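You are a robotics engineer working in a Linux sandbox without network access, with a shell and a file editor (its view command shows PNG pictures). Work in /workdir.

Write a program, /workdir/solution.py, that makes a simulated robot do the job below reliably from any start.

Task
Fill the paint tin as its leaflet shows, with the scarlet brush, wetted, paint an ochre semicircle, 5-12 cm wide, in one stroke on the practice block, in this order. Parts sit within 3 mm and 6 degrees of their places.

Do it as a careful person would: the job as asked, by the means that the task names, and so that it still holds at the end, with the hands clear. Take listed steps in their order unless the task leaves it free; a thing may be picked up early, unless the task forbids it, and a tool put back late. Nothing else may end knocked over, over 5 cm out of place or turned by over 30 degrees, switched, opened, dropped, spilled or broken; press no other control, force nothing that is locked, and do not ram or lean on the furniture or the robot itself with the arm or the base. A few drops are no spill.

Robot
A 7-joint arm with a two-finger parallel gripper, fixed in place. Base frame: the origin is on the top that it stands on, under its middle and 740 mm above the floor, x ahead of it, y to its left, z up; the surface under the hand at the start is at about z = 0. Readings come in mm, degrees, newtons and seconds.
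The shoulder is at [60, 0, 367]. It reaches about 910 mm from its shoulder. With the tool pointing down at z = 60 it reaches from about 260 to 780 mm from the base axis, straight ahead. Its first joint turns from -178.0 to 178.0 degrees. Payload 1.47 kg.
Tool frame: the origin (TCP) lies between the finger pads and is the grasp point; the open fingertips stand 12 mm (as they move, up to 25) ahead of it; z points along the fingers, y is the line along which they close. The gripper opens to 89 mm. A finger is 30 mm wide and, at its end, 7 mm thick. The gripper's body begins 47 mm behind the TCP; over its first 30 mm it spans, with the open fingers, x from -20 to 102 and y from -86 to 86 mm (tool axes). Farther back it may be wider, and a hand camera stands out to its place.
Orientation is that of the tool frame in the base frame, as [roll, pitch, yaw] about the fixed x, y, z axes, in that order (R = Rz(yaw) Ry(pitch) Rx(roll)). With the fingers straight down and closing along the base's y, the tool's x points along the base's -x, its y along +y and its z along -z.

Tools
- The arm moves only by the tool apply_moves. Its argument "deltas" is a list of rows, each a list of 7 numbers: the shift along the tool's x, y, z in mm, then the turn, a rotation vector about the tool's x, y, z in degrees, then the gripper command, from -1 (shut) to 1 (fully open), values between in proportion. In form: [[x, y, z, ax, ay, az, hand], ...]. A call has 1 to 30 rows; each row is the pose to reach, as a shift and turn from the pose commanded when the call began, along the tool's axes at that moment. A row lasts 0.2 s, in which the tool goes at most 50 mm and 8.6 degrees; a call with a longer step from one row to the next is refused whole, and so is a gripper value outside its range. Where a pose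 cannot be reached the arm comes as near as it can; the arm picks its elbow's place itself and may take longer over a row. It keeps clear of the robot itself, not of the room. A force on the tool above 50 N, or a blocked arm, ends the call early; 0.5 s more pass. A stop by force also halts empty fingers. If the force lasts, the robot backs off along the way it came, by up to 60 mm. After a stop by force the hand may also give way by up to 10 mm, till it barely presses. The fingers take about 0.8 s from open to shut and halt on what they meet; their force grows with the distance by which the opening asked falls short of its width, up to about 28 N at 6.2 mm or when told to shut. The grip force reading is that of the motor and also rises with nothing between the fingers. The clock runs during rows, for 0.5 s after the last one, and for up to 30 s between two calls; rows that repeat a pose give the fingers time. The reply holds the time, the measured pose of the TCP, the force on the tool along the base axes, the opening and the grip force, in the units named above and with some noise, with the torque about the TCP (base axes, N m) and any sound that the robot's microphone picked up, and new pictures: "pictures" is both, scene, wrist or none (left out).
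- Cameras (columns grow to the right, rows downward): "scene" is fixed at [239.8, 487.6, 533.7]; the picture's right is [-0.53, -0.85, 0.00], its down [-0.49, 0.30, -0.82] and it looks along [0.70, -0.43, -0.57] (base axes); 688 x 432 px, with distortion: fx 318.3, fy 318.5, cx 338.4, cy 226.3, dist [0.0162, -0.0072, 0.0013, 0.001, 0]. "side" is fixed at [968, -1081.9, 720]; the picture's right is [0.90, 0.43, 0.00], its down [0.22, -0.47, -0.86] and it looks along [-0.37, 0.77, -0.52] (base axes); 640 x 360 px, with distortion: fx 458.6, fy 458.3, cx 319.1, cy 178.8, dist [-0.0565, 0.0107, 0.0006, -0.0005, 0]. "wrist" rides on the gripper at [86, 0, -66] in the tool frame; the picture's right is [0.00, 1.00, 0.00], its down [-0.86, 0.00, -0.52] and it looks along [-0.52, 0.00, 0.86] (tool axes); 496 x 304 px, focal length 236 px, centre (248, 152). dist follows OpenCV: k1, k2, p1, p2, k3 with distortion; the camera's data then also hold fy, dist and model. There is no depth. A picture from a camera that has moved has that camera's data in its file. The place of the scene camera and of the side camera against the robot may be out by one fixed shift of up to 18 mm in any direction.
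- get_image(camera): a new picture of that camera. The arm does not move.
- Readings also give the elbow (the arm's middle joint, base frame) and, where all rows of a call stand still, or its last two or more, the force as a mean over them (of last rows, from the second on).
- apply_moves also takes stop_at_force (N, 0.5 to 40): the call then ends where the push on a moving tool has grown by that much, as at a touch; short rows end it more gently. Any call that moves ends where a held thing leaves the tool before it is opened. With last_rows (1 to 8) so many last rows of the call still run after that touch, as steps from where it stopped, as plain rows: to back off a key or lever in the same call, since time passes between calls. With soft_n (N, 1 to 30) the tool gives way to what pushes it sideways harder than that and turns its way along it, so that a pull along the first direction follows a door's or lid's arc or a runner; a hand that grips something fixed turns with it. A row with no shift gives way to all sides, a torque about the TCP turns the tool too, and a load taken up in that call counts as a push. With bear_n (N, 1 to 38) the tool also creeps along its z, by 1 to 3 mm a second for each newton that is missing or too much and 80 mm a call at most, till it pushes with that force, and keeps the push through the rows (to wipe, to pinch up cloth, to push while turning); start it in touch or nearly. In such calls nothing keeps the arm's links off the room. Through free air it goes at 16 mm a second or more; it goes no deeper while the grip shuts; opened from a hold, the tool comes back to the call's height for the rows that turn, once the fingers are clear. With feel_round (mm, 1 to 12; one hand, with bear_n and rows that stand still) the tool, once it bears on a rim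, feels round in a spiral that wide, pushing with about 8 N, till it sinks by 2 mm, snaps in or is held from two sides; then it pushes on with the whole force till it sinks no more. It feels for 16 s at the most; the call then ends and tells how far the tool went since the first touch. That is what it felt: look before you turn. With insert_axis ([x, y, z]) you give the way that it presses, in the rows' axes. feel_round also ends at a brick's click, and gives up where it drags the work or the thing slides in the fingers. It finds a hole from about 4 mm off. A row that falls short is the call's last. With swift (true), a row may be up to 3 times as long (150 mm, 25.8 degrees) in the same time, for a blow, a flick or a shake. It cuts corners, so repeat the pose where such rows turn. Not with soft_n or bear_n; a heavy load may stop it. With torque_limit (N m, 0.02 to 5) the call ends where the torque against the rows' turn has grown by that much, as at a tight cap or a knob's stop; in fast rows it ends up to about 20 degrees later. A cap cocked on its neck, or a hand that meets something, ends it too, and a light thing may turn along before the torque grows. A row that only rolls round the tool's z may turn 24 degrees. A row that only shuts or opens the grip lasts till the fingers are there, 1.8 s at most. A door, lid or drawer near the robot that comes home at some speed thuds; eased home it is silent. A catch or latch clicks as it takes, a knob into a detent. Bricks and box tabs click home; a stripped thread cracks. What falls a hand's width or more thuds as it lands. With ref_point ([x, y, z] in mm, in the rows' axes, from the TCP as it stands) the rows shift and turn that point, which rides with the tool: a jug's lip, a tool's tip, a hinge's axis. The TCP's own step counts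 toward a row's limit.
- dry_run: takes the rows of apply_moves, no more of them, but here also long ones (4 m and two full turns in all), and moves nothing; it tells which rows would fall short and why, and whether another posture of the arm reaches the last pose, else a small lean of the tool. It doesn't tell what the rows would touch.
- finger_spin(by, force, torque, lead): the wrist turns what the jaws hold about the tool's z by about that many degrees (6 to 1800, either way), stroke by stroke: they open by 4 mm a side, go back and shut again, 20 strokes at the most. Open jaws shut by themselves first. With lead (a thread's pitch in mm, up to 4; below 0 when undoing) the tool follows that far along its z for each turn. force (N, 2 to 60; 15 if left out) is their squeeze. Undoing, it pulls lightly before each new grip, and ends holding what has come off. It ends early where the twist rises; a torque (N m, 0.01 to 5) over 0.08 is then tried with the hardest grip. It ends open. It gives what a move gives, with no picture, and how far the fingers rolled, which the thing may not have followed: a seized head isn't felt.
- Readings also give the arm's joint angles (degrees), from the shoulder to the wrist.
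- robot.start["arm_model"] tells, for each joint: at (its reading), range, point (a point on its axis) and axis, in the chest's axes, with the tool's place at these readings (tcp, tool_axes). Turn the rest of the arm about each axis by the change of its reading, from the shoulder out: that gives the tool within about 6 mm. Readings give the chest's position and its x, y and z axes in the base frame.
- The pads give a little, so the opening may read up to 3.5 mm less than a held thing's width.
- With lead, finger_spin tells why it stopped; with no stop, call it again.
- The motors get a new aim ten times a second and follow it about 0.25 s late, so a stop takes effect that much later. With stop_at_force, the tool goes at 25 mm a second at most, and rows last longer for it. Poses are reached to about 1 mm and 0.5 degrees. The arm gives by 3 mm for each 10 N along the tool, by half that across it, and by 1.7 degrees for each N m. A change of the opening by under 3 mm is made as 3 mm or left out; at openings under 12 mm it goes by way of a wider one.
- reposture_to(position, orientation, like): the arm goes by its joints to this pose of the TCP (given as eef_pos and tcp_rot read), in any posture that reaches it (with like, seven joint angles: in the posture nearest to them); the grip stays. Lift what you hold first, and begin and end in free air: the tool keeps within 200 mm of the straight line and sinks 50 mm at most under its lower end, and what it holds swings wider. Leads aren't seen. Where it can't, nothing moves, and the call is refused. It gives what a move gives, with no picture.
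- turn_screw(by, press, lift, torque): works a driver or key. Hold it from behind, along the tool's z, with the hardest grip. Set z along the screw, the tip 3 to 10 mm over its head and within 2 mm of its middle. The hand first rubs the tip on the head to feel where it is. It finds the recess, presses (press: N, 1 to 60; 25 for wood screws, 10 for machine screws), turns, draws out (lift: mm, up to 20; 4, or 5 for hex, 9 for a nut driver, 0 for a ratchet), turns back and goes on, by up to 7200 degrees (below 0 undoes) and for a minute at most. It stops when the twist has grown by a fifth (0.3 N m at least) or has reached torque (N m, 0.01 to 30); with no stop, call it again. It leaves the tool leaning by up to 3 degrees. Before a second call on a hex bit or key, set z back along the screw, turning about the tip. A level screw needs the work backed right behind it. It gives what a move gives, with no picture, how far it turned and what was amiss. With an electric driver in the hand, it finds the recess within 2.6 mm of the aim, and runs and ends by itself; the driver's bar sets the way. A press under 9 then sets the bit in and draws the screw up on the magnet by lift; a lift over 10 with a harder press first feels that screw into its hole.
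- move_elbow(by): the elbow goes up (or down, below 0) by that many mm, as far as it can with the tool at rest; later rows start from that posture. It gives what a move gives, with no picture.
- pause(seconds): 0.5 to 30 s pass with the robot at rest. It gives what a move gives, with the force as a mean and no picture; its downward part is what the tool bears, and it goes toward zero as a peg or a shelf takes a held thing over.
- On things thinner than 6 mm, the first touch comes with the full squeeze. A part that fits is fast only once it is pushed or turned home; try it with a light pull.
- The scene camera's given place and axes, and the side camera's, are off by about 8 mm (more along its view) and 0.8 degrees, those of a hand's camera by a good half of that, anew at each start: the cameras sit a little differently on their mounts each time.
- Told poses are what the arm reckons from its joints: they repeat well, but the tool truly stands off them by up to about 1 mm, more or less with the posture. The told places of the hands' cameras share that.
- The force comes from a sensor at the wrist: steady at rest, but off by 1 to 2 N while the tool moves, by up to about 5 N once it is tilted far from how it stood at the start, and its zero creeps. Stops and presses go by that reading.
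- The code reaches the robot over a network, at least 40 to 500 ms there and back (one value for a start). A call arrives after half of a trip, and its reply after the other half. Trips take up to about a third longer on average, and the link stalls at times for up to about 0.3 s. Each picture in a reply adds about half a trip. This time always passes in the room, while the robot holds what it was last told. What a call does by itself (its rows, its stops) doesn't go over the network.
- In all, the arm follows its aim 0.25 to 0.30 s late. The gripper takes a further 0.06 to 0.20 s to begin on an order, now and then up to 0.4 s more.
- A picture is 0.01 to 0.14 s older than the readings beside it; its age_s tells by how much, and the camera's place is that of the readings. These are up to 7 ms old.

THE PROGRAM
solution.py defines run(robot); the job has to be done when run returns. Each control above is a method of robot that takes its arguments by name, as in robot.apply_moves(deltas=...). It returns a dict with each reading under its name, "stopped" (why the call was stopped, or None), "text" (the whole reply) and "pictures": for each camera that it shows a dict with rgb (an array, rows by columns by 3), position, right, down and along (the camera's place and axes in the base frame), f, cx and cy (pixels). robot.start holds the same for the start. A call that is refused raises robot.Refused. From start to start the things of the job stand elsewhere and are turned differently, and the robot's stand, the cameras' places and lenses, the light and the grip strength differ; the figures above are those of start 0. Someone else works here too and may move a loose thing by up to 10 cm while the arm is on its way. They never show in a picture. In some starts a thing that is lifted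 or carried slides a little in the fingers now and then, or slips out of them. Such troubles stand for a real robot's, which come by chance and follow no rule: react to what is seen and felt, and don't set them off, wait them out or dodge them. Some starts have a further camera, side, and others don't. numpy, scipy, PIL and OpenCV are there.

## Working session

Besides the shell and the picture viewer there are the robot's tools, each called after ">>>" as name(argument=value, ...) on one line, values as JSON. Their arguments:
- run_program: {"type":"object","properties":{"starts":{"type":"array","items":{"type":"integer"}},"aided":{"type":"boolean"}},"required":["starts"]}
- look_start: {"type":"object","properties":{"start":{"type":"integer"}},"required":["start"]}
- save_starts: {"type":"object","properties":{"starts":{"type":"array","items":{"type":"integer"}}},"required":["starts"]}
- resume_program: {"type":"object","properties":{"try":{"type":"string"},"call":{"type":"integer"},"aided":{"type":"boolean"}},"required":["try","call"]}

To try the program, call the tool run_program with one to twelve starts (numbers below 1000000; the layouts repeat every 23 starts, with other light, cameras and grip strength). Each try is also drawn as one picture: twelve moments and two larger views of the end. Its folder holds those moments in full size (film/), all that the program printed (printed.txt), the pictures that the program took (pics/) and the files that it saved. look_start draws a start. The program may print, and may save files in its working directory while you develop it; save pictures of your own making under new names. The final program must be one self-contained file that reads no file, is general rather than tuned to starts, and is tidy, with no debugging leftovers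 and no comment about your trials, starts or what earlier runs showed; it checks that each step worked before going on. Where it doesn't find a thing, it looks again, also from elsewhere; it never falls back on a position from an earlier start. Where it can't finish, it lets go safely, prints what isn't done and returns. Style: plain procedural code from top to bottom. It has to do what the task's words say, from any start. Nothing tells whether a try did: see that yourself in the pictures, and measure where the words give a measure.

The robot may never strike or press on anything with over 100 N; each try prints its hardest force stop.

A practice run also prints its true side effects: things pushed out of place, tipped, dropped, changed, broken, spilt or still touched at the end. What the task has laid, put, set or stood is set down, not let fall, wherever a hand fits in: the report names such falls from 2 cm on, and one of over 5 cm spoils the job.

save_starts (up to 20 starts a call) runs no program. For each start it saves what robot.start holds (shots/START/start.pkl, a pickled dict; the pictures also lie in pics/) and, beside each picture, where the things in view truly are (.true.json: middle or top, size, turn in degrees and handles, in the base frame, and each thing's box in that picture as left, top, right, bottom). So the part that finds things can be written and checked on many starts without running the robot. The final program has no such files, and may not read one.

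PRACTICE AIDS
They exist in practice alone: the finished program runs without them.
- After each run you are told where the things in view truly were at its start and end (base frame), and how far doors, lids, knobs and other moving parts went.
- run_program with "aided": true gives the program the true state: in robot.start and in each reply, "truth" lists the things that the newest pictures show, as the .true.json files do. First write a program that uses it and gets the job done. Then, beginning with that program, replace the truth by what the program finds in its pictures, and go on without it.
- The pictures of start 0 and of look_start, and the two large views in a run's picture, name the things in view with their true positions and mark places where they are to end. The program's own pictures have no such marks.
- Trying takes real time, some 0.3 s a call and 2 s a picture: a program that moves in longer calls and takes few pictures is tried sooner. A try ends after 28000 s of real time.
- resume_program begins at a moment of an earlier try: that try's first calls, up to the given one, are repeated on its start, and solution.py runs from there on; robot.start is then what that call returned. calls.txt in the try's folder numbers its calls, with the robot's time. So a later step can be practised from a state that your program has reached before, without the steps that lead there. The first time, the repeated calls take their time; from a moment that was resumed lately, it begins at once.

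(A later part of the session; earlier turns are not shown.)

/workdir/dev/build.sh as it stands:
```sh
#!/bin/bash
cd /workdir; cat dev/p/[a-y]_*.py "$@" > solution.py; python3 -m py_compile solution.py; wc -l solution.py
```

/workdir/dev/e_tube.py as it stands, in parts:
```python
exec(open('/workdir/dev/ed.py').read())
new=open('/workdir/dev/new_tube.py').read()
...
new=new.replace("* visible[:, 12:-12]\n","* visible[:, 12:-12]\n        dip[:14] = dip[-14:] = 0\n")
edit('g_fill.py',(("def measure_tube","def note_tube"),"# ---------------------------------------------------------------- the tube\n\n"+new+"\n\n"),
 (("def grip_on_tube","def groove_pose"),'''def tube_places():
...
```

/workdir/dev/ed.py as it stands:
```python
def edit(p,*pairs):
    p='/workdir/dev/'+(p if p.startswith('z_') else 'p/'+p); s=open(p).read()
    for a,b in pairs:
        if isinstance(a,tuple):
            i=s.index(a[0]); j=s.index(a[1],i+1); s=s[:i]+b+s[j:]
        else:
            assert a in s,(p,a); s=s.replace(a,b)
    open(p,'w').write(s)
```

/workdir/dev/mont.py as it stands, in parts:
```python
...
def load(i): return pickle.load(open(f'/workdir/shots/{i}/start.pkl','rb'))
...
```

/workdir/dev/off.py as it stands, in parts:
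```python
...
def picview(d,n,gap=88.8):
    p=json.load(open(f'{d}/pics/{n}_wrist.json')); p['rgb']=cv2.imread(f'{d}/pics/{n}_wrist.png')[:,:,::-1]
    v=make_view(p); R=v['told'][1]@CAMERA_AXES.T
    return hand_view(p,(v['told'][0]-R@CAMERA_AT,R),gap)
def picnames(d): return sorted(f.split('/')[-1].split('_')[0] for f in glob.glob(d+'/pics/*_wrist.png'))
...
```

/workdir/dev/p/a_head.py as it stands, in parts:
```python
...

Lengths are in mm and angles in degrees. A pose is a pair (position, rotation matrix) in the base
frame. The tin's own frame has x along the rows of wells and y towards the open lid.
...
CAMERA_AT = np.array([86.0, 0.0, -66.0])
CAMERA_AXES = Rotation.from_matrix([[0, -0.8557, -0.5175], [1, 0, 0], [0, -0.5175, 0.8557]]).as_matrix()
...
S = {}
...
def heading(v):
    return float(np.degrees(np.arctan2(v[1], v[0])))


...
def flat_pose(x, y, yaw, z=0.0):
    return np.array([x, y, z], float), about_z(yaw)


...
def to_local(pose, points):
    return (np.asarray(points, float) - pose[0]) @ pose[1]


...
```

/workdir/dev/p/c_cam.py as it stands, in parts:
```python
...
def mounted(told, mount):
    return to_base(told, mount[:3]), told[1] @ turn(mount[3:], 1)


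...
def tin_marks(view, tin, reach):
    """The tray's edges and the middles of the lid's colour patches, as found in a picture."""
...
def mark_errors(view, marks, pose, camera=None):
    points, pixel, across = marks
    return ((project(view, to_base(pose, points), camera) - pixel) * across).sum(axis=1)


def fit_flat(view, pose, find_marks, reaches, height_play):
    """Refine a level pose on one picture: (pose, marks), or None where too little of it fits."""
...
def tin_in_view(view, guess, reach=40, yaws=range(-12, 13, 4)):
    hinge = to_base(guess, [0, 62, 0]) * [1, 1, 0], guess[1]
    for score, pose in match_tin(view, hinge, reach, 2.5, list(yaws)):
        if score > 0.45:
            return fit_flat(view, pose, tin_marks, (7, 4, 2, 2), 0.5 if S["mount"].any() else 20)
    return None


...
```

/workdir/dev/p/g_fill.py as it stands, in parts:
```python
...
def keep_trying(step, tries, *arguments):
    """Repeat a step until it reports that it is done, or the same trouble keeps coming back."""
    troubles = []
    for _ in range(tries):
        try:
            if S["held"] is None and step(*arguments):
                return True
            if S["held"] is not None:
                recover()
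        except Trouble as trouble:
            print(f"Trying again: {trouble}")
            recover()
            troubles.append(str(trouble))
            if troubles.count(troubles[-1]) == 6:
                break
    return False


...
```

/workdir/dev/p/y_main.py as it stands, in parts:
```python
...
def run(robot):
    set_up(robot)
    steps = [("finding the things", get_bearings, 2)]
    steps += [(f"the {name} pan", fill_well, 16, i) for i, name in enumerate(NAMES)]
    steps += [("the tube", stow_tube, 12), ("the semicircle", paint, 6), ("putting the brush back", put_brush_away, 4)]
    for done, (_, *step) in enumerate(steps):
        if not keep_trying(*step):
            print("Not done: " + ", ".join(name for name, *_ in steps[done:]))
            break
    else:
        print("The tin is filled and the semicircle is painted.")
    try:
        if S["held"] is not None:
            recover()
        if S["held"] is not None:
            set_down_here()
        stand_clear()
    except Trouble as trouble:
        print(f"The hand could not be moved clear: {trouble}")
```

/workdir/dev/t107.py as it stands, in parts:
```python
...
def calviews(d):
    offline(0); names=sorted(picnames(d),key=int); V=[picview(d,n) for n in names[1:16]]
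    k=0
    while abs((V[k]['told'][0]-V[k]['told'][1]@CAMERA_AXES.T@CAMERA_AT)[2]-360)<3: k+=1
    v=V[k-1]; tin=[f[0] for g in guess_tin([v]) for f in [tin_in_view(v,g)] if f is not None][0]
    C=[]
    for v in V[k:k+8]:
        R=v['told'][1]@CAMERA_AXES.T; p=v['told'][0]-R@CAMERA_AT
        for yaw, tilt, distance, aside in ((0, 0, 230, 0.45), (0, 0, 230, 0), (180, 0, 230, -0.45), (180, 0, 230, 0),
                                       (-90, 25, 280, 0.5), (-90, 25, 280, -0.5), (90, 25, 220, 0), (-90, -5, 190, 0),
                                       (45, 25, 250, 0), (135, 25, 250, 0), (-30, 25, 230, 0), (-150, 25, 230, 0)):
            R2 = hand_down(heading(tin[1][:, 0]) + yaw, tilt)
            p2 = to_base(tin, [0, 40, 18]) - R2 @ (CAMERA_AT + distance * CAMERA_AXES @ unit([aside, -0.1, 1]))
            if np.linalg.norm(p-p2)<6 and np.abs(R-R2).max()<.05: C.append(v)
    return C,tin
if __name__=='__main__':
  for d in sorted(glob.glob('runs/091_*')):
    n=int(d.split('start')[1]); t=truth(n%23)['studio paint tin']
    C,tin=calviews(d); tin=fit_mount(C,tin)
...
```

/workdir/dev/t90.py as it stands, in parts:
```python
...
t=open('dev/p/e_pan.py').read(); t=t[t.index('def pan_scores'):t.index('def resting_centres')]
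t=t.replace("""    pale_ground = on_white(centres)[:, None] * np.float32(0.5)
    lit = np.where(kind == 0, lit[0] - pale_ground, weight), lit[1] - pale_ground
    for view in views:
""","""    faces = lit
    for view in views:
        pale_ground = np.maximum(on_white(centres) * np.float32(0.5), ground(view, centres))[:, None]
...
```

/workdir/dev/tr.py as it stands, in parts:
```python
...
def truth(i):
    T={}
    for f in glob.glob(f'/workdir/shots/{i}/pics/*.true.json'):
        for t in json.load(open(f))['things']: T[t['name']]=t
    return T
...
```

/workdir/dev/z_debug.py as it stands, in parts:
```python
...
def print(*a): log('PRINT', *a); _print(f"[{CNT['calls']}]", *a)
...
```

```bash
cd /workdir && sed -i 's/np.linalg.norm(p-p2)<6 and/np.linalg.norm(p-p2)<30 and/' dev/t107.py && cat > dev/t108.py <<'E'
src=open('dev/t107.py').read(); exec(src[:src.index("if __name__")])
def fit_log(views, tin, t):
    def errors(x):
        seen = [mark_errors(view, marks, flat_pose(*x[6:]), mounted(view["told"], x[:6])) for view, marks in fits]
        return np.concatenate(seen + [x[:3] / 10, x[3:6], x[9:] * 2])
    fits = [(view, fit[1]) for view in views for fit in [tin_in_view(view, tin)] if fit is not None]
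    print(len(views),len(fits),tin[0])
    x = np.array([0] * 6 + [*tin[0][:2], heading(tin[1][:, 0]), 0])
    for _ in range(5):
        r = least_squares(errors, x, loss="cauchy", f_scale=0.5); x=r.x
        print('   ',x-[0,0,0,0,0,0,*t['centre'][:2],t['yaw'],0],r.nfev,r.status,'%.3f'%np.median(np.abs(r.fun)),'sd',np.sqrt(np.diag(np.linalg.inv(r.jac.T@r.jac)))[[0,1,2,9]]*.3)
        fits = [(view, tin_marks({**view, "pose": mounted(view["told"], x[:6])}, flat_pose(*x[6:]), 2)) for view in views]
for d in sorted(glob.glob('runs/091_*')):
    n=int(d.split('start')[1]); t=truth(n%23)['studio paint tin']; print(n)
    C,tin=calviews(d); fit_log(C,tin,t)
E
python3 dev/t108.py
```

```text
159
8 8 [227.4  304.08   6.48]
    [ 3.38 -3.45  3.47  0.46 -0.43  0.32  0.23 -0.77 -0.03 -0.16] 20 2 0.182 sd [0.06 0.15 0.09 0.1 ]
    [ 3.38 -3.42  3.47  0.46 -0.43  0.32  0.25 -0.77 -0.02 -0.16] 5 2 0.198 sd [0.06 0.14 0.09 0.1 ]
    [ 3.37 -3.43  3.48  0.46 -0.43  0.32  0.24 -0.77 -0.02 -0.17] 4 2 0.196 sd [0.06 0.14 0.09 0.1 ]
    [ 3.37 -3.42  3.47  0.46 -0.43  0.32  0.24 -0.77 -0.02 -0.15] 5 2 0.196 sd [0.06 0.14 0.09 0.1 ]
    [ 3.38 -3.43  3.47  0.46 -0.43  0.32  0.24 -0.77 -0.03 -0.16] 4 2 0.196 sd [0.06 0.14 0.09 0.1 ]
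160
8 8 [495.85 232.4   -3.73]
    [-0.79  5.7  -4.38 -0.22 -0.03  0.12 -0.59 -0.07 -0.06  0.12] 20 2 0.213 sd [0.07 0.14 0.09 0.09]
    [-0.82  5.64 -4.33 -0.23 -0.02  0.13 -0.6  -0.06 -0.07  0.07] 4 2 0.225 sd [0.07 0.14 0.08 0.09]
    [-0.82  5.61 -4.34 -0.24 -0.02  0.12 -0.61 -0.06 -0.07  0.07] 4 2 0.225 sd [0.07 0.14 0.08 0.09]
    [-0.81  5.63 -4.32 -0.23 -0.02  0.13 -0.6  -0.05 -0.07  0.06] 4 2 0.227 sd [0.07 0.13 0.08 0.09]
    [-0.83  5.6  -4.34 -0.24 -0.02  0.12 -0.61 -0.06 -0.07  0.08] 4 2 0.229 sd [0.07 0.14 0.08 0.09]
161
8 8 [ 503.84 -149.27    5.92]
    [ 1.17  0.77  5.14 -0.07  0.12 -0.33  0.35 -0.49 -0.43 -0.78] 16 2 0.219 sd [0.07 0.17 0.1  0.11]
    [ 1.19  0.81  5.16 -0.06  0.11 -0.32  0.39 -0.49 -0.43 -0.79] 5 2 0.220 sd [0.07 0.16 0.1  0.11]
    [ 1.19  0.79  5.14 -0.07  0.11 -0.32  0.38 -0.48 -0.42 -0.79] 4 2 0.236 sd [0.07 0.16 0.1  0.11]
    [ 1.18  0.78  5.16 -0.07  0.11 -0.32  0.39 -0.49 -0.42 -0.81] 4 2 0.232 sd [0.07 0.16 0.1  0.11]
    [ 1.18  0.77  5.16 -0.07  0.11 -0.32  0.39 -0.49 -0.42 -0.81] 4 2 0.231 sd [0.07 0.16 0.1  0.11]
162
8 7 [485.94 225.13  11.68]
    [-1.43 -3.8   9.16 -0.08 -0.16  0.18 -1.89  0.09  0.21  2.38] 32 2 0.360 sd [0.16 0.23 0.15 0.15]
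    [-1.13 -3.81  8.27 -0.13 -0.27  0.37 -1.97 -0.48 -0.01  3.37] 24 2 0.342 sd [0.1  0.2  0.18 0.18]
    [-1.05 -4.05  8.74 -0.12 -0.29  0.33 -1.93 -0.59  0.01  2.85] 24 2 0.316 sd [0.1  0.19 0.15 0.16]
    [-1.05 -4.24  8.77 -0.16 -0.29  0.34 -1.93 -0.6   0.01  2.81] 9 2 0.294 sd [0.09 0.18 0.15 0.16]
    [-1.05 -4.18  8.76 -0.14 -0.29  0.34 -1.93 -0.6   0.01  2.8 ] 7 2 0.291 sd [0.09 0.19 0.15 0.16]
163
8 8 [498.02 230.33  11.72]
    [-2.95  2.52 10.78 -0.37 -0.14  0.03  0.56  0.25  0.05 -0.29] 22 2 0.182 sd [0.07 0.14 0.08 0.09]
    [-2.9   2.54 10.78 -0.36 -0.15  0.04  0.55  0.26  0.04 -0.31] 4 2 0.189 sd [0.07 0.14 0.08 0.09]
    [-2.92  2.57 10.78 -0.35 -0.14  0.04  0.55  0.26  0.04 -0.29] 4 2 0.192 sd [0.07 0.14 0.08 0.09]
    [-2.92  2.55 10.8  -0.36 -0.14  0.04  0.55  0.26  0.04 -0.32] 4 2 0.194 sd [0.07 0.14 0.08 0.09]
    [-2.92  2.55 10.79 -0.36 -0.14  0.04  0.55  0.26  0.04 -0.31] 4 2 0.192 sd [0.07 0.14 0.08 0.09]
164
7 6 [234.75 358.42 -18.29]
    [  2.9   -0.18 -15.33  -0.18   0.58   0.13  -0.58  -0.97   0.1   -0.35] 25 2 0.179 sd [0.08 0.16 0.12 0.12]
    [  2.92  -0.1  -15.59  -0.18   0.57   0.17  -0.61  -0.94   0.06  -0.11] 5 2 0.185 sd [0.06 0.13 0.09 0.09]
    [  2.89  -0.07 -15.61  -0.18   0.57   0.18  -0.62  -0.93   0.05  -0.09] 4 2 0.201 sd [0.06 0.13 0.09 0.09]
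    [  2.9   -0.06 -15.6   -0.18   0.57   0.17  -0.63  -0.94   0.06  -0.09] 4 2 0.193 sd [0.06 0.13 0.09 0.09]
    [  2.88  -0.05 -15.61  -0.18   0.57   0.17  -0.63  -0.93   0.05  -0.09] 4 2 0.195 sd [0.06 0.13 0.09 0.09]
165
8 8 [234.26 417.15   7.85]
    [-4.54  2.39  5.64 -0.17 -0.35 -0.19 -0.44  0.84  0.17  0.08] 24 2 0.179 sd [0.06 0.13 0.08 0.08]
    [-4.49  2.43  5.61 -0.17 -0.36 -0.19 -0.43  0.84  0.17  0.09] 4 2 0.181 sd [0.06 0.13 0.08 0.08]
    [-4.48  2.46  5.59 -0.16 -0.36 -0.19 -0.43  0.84  0.17  0.11] 4 2 0.189 sd [0.06 0.13 0.08 0.08]
    [-4.48  2.46  5.59 -0.16 -0.36 -0.19 -0.43  0.85  0.17  0.11] 4 2 0.191 sd [0.06 0.13 0.08 0.08]
    [-4.49  2.47  5.59 -0.16 -0.36 -0.19 -0.42  0.85  0.17  0.12] 4 2 0.191 sd [0.06 0.13 0.08 0.08]
166
8 8 [231.68 359.55   4.07]
    [-3.95  1.3   0.91  0.18  0.12 -0.24 -0.42  0.23 -0.09  0.47] 17 2 0.175 sd [0.06 0.14 0.09 0.1 ]
    [-3.94  1.28  0.87  0.17  0.12 -0.24 -0.39  0.23 -0.08  0.49] 4 2 0.174 sd [0.06 0.14 0.09 0.1 ]
    [-3.93  1.24  0.89  0.17  0.12 -0.25 -0.39  0.22 -0.08  0.48] 4 2 0.200 sd [0.06 0.14 0.09 0.1 ]
    [-3.94  1.28  0.87  0.18  0.12 -0.25 -0.39  0.22 -0.08  0.49] 4 2 0.187 sd [0.06 0.14 0.09 0.1 ]
    [-3.93  1.24  0.89  0.17  0.12 -0.25 -0.39  0.22 -0.08  0.47] 4 2 0.198 sd [0.06 0.14 0.09 0.1 ]
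167
8 8 [433.03  82.8   -2.72]
    [ 0.18  3.97 -3.51 -0.13  0.05 -0.42 -0.54 -0.15 -0.04 -0.35] 16 2 0.154 sd [0.06 0.13 0.08 0.09]
    [ 0.19  3.96 -3.52 -0.13  0.05 -0.42 -0.53 -0.15 -0.05 -0.36] 4 2 0.189 sd [0.06 0.13 0.08 0.09]
    [ 0.19  3.98 -3.54 -0.13  0.05 -0.42 -0.54 -0.15 -0.04 -0.34] 4 2 0.191 sd [0.06 0.14 0.08 0.09]
    [ 0.19  3.96 -3.53 -0.13  0.05 -0.42 -0.53 -0.14 -0.05 -0.35] 4 2 0.193 sd [0.06 0.14 0.08 0.09]
    [ 0.19  3.97 -3.55 -0.13  0.05 -0.42 -0.54 -0.15 -0.04 -0.34] 4 2 0.190 sd [0.06 0.14 0.08 0.09]
168
8 8 [492.65 231.07   2.45]
    [-1.12  0.76  1.43 -0.25  0.22 -0.26  0.   -0.43  0.03 -0.13] 17 2 0.215 sd [0.07 0.15 0.09 0.09]
    [-1.18  0.71  1.48 -0.26  0.23 -0.25 -0.   -0.4   0.02 -0.21] 5 2 0.226 sd [0.07 0.15 0.09 0.09]
    [-1.18  0.67  1.48 -0.27  0.23 -0.25 -0.01 -0.4   0.01 -0.21] 4 2 0.220 sd [0.07 0.15 0.09 0.09]
    [-1.18  0.67  1.49 -0.27  0.23 -0.25 -0.   -0.4   0.02 -0.23] 4 2 0.218 sd [0.07 0.15 0.09 0.09]
    [-1.17  0.66  1.5  -0.27  0.23 -0.25 -0.01 -0.4   0.01 -0.22] 4 2 0.225 sd [0.07 0.15 0.09 0.09]
169
8 8 [417.56  84.34   0.92]
    [ 0.21 -3.01  0.31  0.29  0.07  0.14 -0.16 -0.04  0.11 -0.88] 19 2 0.232 sd [0.07 0.16 0.11 0.12]
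    [ 0.19 -3.13  0.44  0.28  0.07  0.14 -0.14 -0.07  0.11 -1.  ] 4 2 0.223 sd [0.07 0.15 0.1  0.11]
    [ 0.21 -3.11  0.43  0.28  0.07  0.14 -0.13 -0.07  0.12 -1.  ] 4 2 0.233 sd [0.07 0.16 0.1  0.11]
    [ 0.19 -3.1   0.42  0.28  0.07  0.14 -0.14 -0.07  0.12 -0.99] 4 2 0.229 sd [0.07 0.15 0.1  0.11]
    [ 0.21 -3.1   0.43  0.28  0.07  0.14 -0.13 -0.07  0.12 -1.  ] 4 2 0.235 sd [0.07 0.16 0.1  0.11]
170
8 8 [235.73 318.26   6.83]
    [-0.81  6.93  6.8  -0.14 -0.08  0.19  0.12  0.5   0.04  0.02] 23 2 0.214 sd [0.07 0.14 0.08 0.08]
    [-0.84  6.93  6.8  -0.14 -0.07  0.18  0.15  0.49  0.04 -0.  ] 4 2 0.229 sd [0.07 0.13 0.08 0.08]
    [-0.83  6.91  6.8  -0.14 -0.07  0.18  0.15  0.49  0.04 -0.01] 4 2 0.227 sd [0.07 0.13 0.08 0.08]
    [-0.83  6.92  6.81 -0.14 -0.07  0.18  0.15  0.48  0.04 -0.01] 4 2 0.224 sd [0.07 0.13 0.08 0.08]
    [-0.84  6.93  6.81 -0.14 -0.07  0.18  0.15  0.49  0.04 -0.02] 4 2 0.224 sd [0.07 0.13 0.08 0.08]
```

```bash
cd /workdir && cat > dev/t109.py <<'E'
src=open('dev/t107.py').read(); exec(src[:src.index("if __name__")])
def fit2(views, tin, w):
    def errors(x):
        seen = [mark_errors(view, marks, flat_pose(*x[6:9],x[9]*w), mounted(view["told"], x[:6])) for view, marks in fits]
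        return np.concatenate(seen + [x[:3] / 10, x[3:6], x[9:] * 2])
    fits = [(view, fit[1]) for view in views for fit in [tin_in_view(view, tin)] if fit is not None]
    x = np.array([0] * 6 + [*tin[0][:2], heading(tin[1][:, 0]), 0])
    for _ in range(3):
        r = least_squares(errors, x, loss="cauchy", f_scale=0.5); x=r.x; P=flat_pose(*x[6:9],x[9]*w)
        fits = [(view, tin_marks({**view, "pose": mounted(view["told"], x[:6])}, P, 2)) for view in views]
    return x[:6],P,[round(float(np.median(np.abs(mark_errors(view, marks, P, mounted(view["told"], x[:6]))))),2) for view,marks in fits]
for d in sorted(glob.glob('runs/091_*')):
    n=int(d.split('start')[1]); t=truth(n%23)['studio paint tin']; print(n)
    C,tin0=calviews(d); names=sorted(picnames(d),key=int)
    for w in (1,0):
        S['mount']=np.zeros(6); m,tin,res=fit2(C,tin0,w); S['mount']=m
        H={0:[],180:[]}
        for k in names[20:]:
            p=json.load(open(f'{d}/pics/{k}_wrist.json')); A=np.c_[p['right'],p['down'],p['along']]; R=A@CAMERA_AXES.T; q=np.array(p['position'])-R@CAMERA_AT
            l=to_local(tin,q)
            if R[2,2]<-.999 and abs(q[2]-77)<2 and abs(l[0])<40 and -15<l[1]<41:
                f=fit_flat(picview(d,k,36),tin,tin_marks,(4,2,2),0.5)
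                if f: H[0 if R[:,0]@tin[1][:,0]>0 else 180].append(to_local((tin[0]*[1,1,0],tin[1]),f[0][0]))
        a,b=[np.median(H[k],axis=0) if H[k] else np.zeros(3) for k in (0,180)]
        print('  ',w,m,'z %.2f'%tin[0][2],res,'half diff',(a-b)[:2]/2,'z',(a+b)[2].round(2)/2)
E
python3 dev/t109.py
```

```text
159
   1 [ 3.37 -3.43  3.48  0.46 -0.43  0.32] z -0.17 [0.37, 0.09, 0.09, 0.32, 0.28, 0.11, 0.22, 0.19] half diff [0.2  0.01] z -0.08
   0 [ 3.38 -3.29  3.34  0.48 -0.43  0.32] z 0.00 [0.38, 0.09, 0.09, 0.34, 0.31, 0.11, 0.22, 0.18] half diff [0.18 0.01] z 0.07
160
   1 [-0.82  5.61 -4.34 -0.24 -0.02  0.12] z 0.07 [0.17, 0.19, 0.27, 0.23, 0.34, 0.19, 0.18, 0.37] half diff [-0.22 -0.03] z 0.075
   0 [-0.82  5.54 -4.27 -0.25 -0.02  0.13] z 0.00 [0.15, 0.19, 0.27, 0.23, 0.34, 0.2, 0.11, 0.34] half diff [-0.21 -0.03] z 0.025
161
   1 [ 1.19  0.79  5.14 -0.07  0.11 -0.32] z -0.79 [0.27, 0.27, 0.38, 0.24, 0.31, 0.16, 0.19, 0.24] half diff [-0.17  0.2 ] z -0.84
   0 [ 1.2   1.67  4.52  0.06  0.11 -0.32] z 0.00 [0.17, 0.25, 0.54, 0.29, 0.35, 0.2, 0.2, 0.32] half diff [-0.35  0.19] z -0.11
162
   1 [-1.05 -4.05  8.74 -0.12 -0.29  0.33] z 2.85 [0.13, 0.41, 0.78, 0.18, 0.45, 0.19, 0.39, 0.64] half diff [-0.17 -0.21] z 2.5
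   0 [-1.06 -6.33 11.31 -0.32 -0.28  0.26] z 0.00 [0.12, 0.22, 1.98, 0.18, 0.29, 0.3, 0.24, 0.67] half diff [ 0.11 -0.29] z -0.47
163
   1 [-2.92  2.57 10.78 -0.35 -0.14  0.04] z -0.29 [0.18, 0.27, 0.11, 0.13, 0.42, 0.07, 0.26, 0.2] half diff [0. 0.] z 0.0
   0 [-2.93  2.81 10.54 -0.33 -0.14  0.04] z 0.00 [0.2, 0.27, 0.08, 0.13, 0.41, 0.07, 0.24, 0.2] half diff [0. 0.] z 0.0
164
   1 [  2.89  -0.07 -15.61  -0.18   0.57   0.18] z -0.09 [0.2, 0.11, 0.11, 0.22, 0.23, 0.23, 0.21] half diff [0. 0.] z 0.0
   0 [  2.89  -0.01 -15.69  -0.17   0.57   0.18] z 0.00 [0.2, 0.11, 0.11, 0.22, 0.23, 0.22, 0.2] half diff [0. 0.] z 0.0
165
   1 [-4.48  2.46  5.59 -0.16 -0.36 -0.19] z 0.11 [0.19, 0.2, 0.1, 0.24, 0.26, 0.11, 0.19, 0.17] half diff [ 0.03 -0.19] z 0.075
   0 [-4.48  2.36  5.69 -0.18 -0.36 -0.19] z 0.00 [0.19, 0.19, 0.12, 0.24, 0.24, 0.11, 0.24, 0.17] half diff [ 0.05 -0.19] z -0.025
166
   1 [-3.93  1.24  0.89  0.17  0.12 -0.25] z 0.48 [0.26, 0.1, 0.12, 0.24, 0.21, 0.2, 0.2, 0.14] half diff [-0.22 -0.16] z 0.395
   0 [-3.95  0.88  1.3   0.13  0.12 -0.27] z 0.00 [0.39, 0.09, 0.12, 0.17, 0.19, 0.24, 0.2, 0.17] half diff [-0.18 -0.17] z -0.045
167
   1 [ 0.19  3.98 -3.54 -0.13  0.05 -0.42] z -0.34 [0.19, 0.19, 0.08, 0.23, 0.29, 0.11, 0.26, 0.24] half diff [0.14 0.05] z -0.305
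   0 [ 0.19  4.3  -3.82 -0.08  0.05 -0.42] z 0.00 [0.1, 0.19, 0.09, 0.13, 0.33, 0.22, 0.26, 0.24] half diff [0.1  0.05] z -0.015
168
   1 [-1.18  0.67  1.48 -0.27  0.23 -0.25] z -0.21 [0.35, 0.41, 0.06, 0.33, 0.34, 0.13, 0.19, 0.21] half diff [-0.04  0.16] z -0.11
   0 [-1.18  0.9   1.3  -0.23  0.23 -0.25] z 0.00 [0.34, 0.41, 0.06, 0.35, 0.33, 0.13, 0.19, 0.21] half diff [-0.08  0.15] z 0.065
169
   1 [ 0.21 -3.11  0.43  0.28  0.07  0.14] z -1.00 [0.22, 0.21, 0.1, 0.25, 0.22, 0.28, 0.33, 0.23] half diff [-0.07 -0.06] z -0.86
   0 [ 0.2  -2.23 -0.46  0.39  0.07  0.13] z 0.00 [0.37, 0.36, 0.12, 0.36, 0.22, 0.23, 0.46, 0.29] half diff [-0.2  -0.08] z 0.12
170
   1 [-0.83  6.91  6.8  -0.14 -0.07  0.18] z -0.01 [0.24, 0.19, 0.13, 0.26, 0.22, 0.26, 0.44, 0.19] half diff [-0.4  -0.08] z 0.03
   0 [-0.83  6.93  6.79 -0.14 -0.07  0.18] z 0.00 [0.24, 0.19, 0.12, 0.26, 0.22, 0.26, 0.46, 0.17] half diff [-0.4  -0.08] z 0.04
```

```bash
cd /workdir && python3 - <<'E'
exec(open('/workdir/dev/ed.py').read())
edit('c_cam.py',("seen + [x[:3] / 10, x[3:6], x[9:] * 2])","seen + [x[:3] / 10, x[3:6]])"),
 ("x = np.array([0] * 6 + [*tin[0][:2], heading(tin[1][:, 0]), 0])","x = np.array([0] * 6 + [*tin[0][:2], heading(tin[1][:, 0])])"))
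edit('g_fill.py',("troubles.count(troubles[-1]) == 6","troubles.count(troubles[-1]) == 9"))
edit('y_main.py',("fill_well, 16, i","fill_well, 24, i"))
E
dev/build.sh && awk 'length>120' solution.py; cp solution.py dev/sol_v10.py; python3 dev/t107.py
```

```text
2301 solution.py
159 8 mount [ 3.38 -3.29  3.34  0.48 -0.43  0.32] tin-true [ 0.24 -0.77  0.  ]
160 8 mount [-0.82  5.54 -4.27 -0.25 -0.02  0.13] tin-true [-0.61 -0.05  0.  ]
161 8 mount [ 1.2   1.67  4.52  0.06  0.11 -0.32] tin-true [ 0.41 -0.46  0.  ]
162 8 mount [-1.06 -6.33 11.31 -0.32 -0.28  0.26] tin-true [-1.85 -0.72  0.  ]
163 8 mount [-2.93  2.81 10.54 -0.33 -0.14  0.04] tin-true [0.55 0.26 0.  ]
164 7 mount [  2.89  -0.01 -15.69  -0.17   0.57   0.18] tin-true [-0.63 -0.93  0.  ]
165 8 mount [-4.48  2.36  5.69 -0.18 -0.36 -0.19] tin-true [-0.43  0.84  0.  ]
166 8 mount [-3.95  0.88  1.3   0.13  0.12 -0.27] tin-true [-0.39  0.2   0.  ]
167 8 mount [ 0.19  4.3  -3.82 -0.08  0.05 -0.42] tin-true [-0.55 -0.15  0.  ]
168 8 mount [-1.18  0.9   1.3  -0.23  0.23 -0.25] tin-true [ 0.  -0.4  0. ]
169 8 mount [ 0.2  -2.23 -0.46  0.39  0.07  0.13] tin-true [-0.13 -0.05  0.  ]
170 8 mount [-0.83  6.93  6.79 -0.14 -0.07  0.18] tin-true [0.15 0.49 0.  ]
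```

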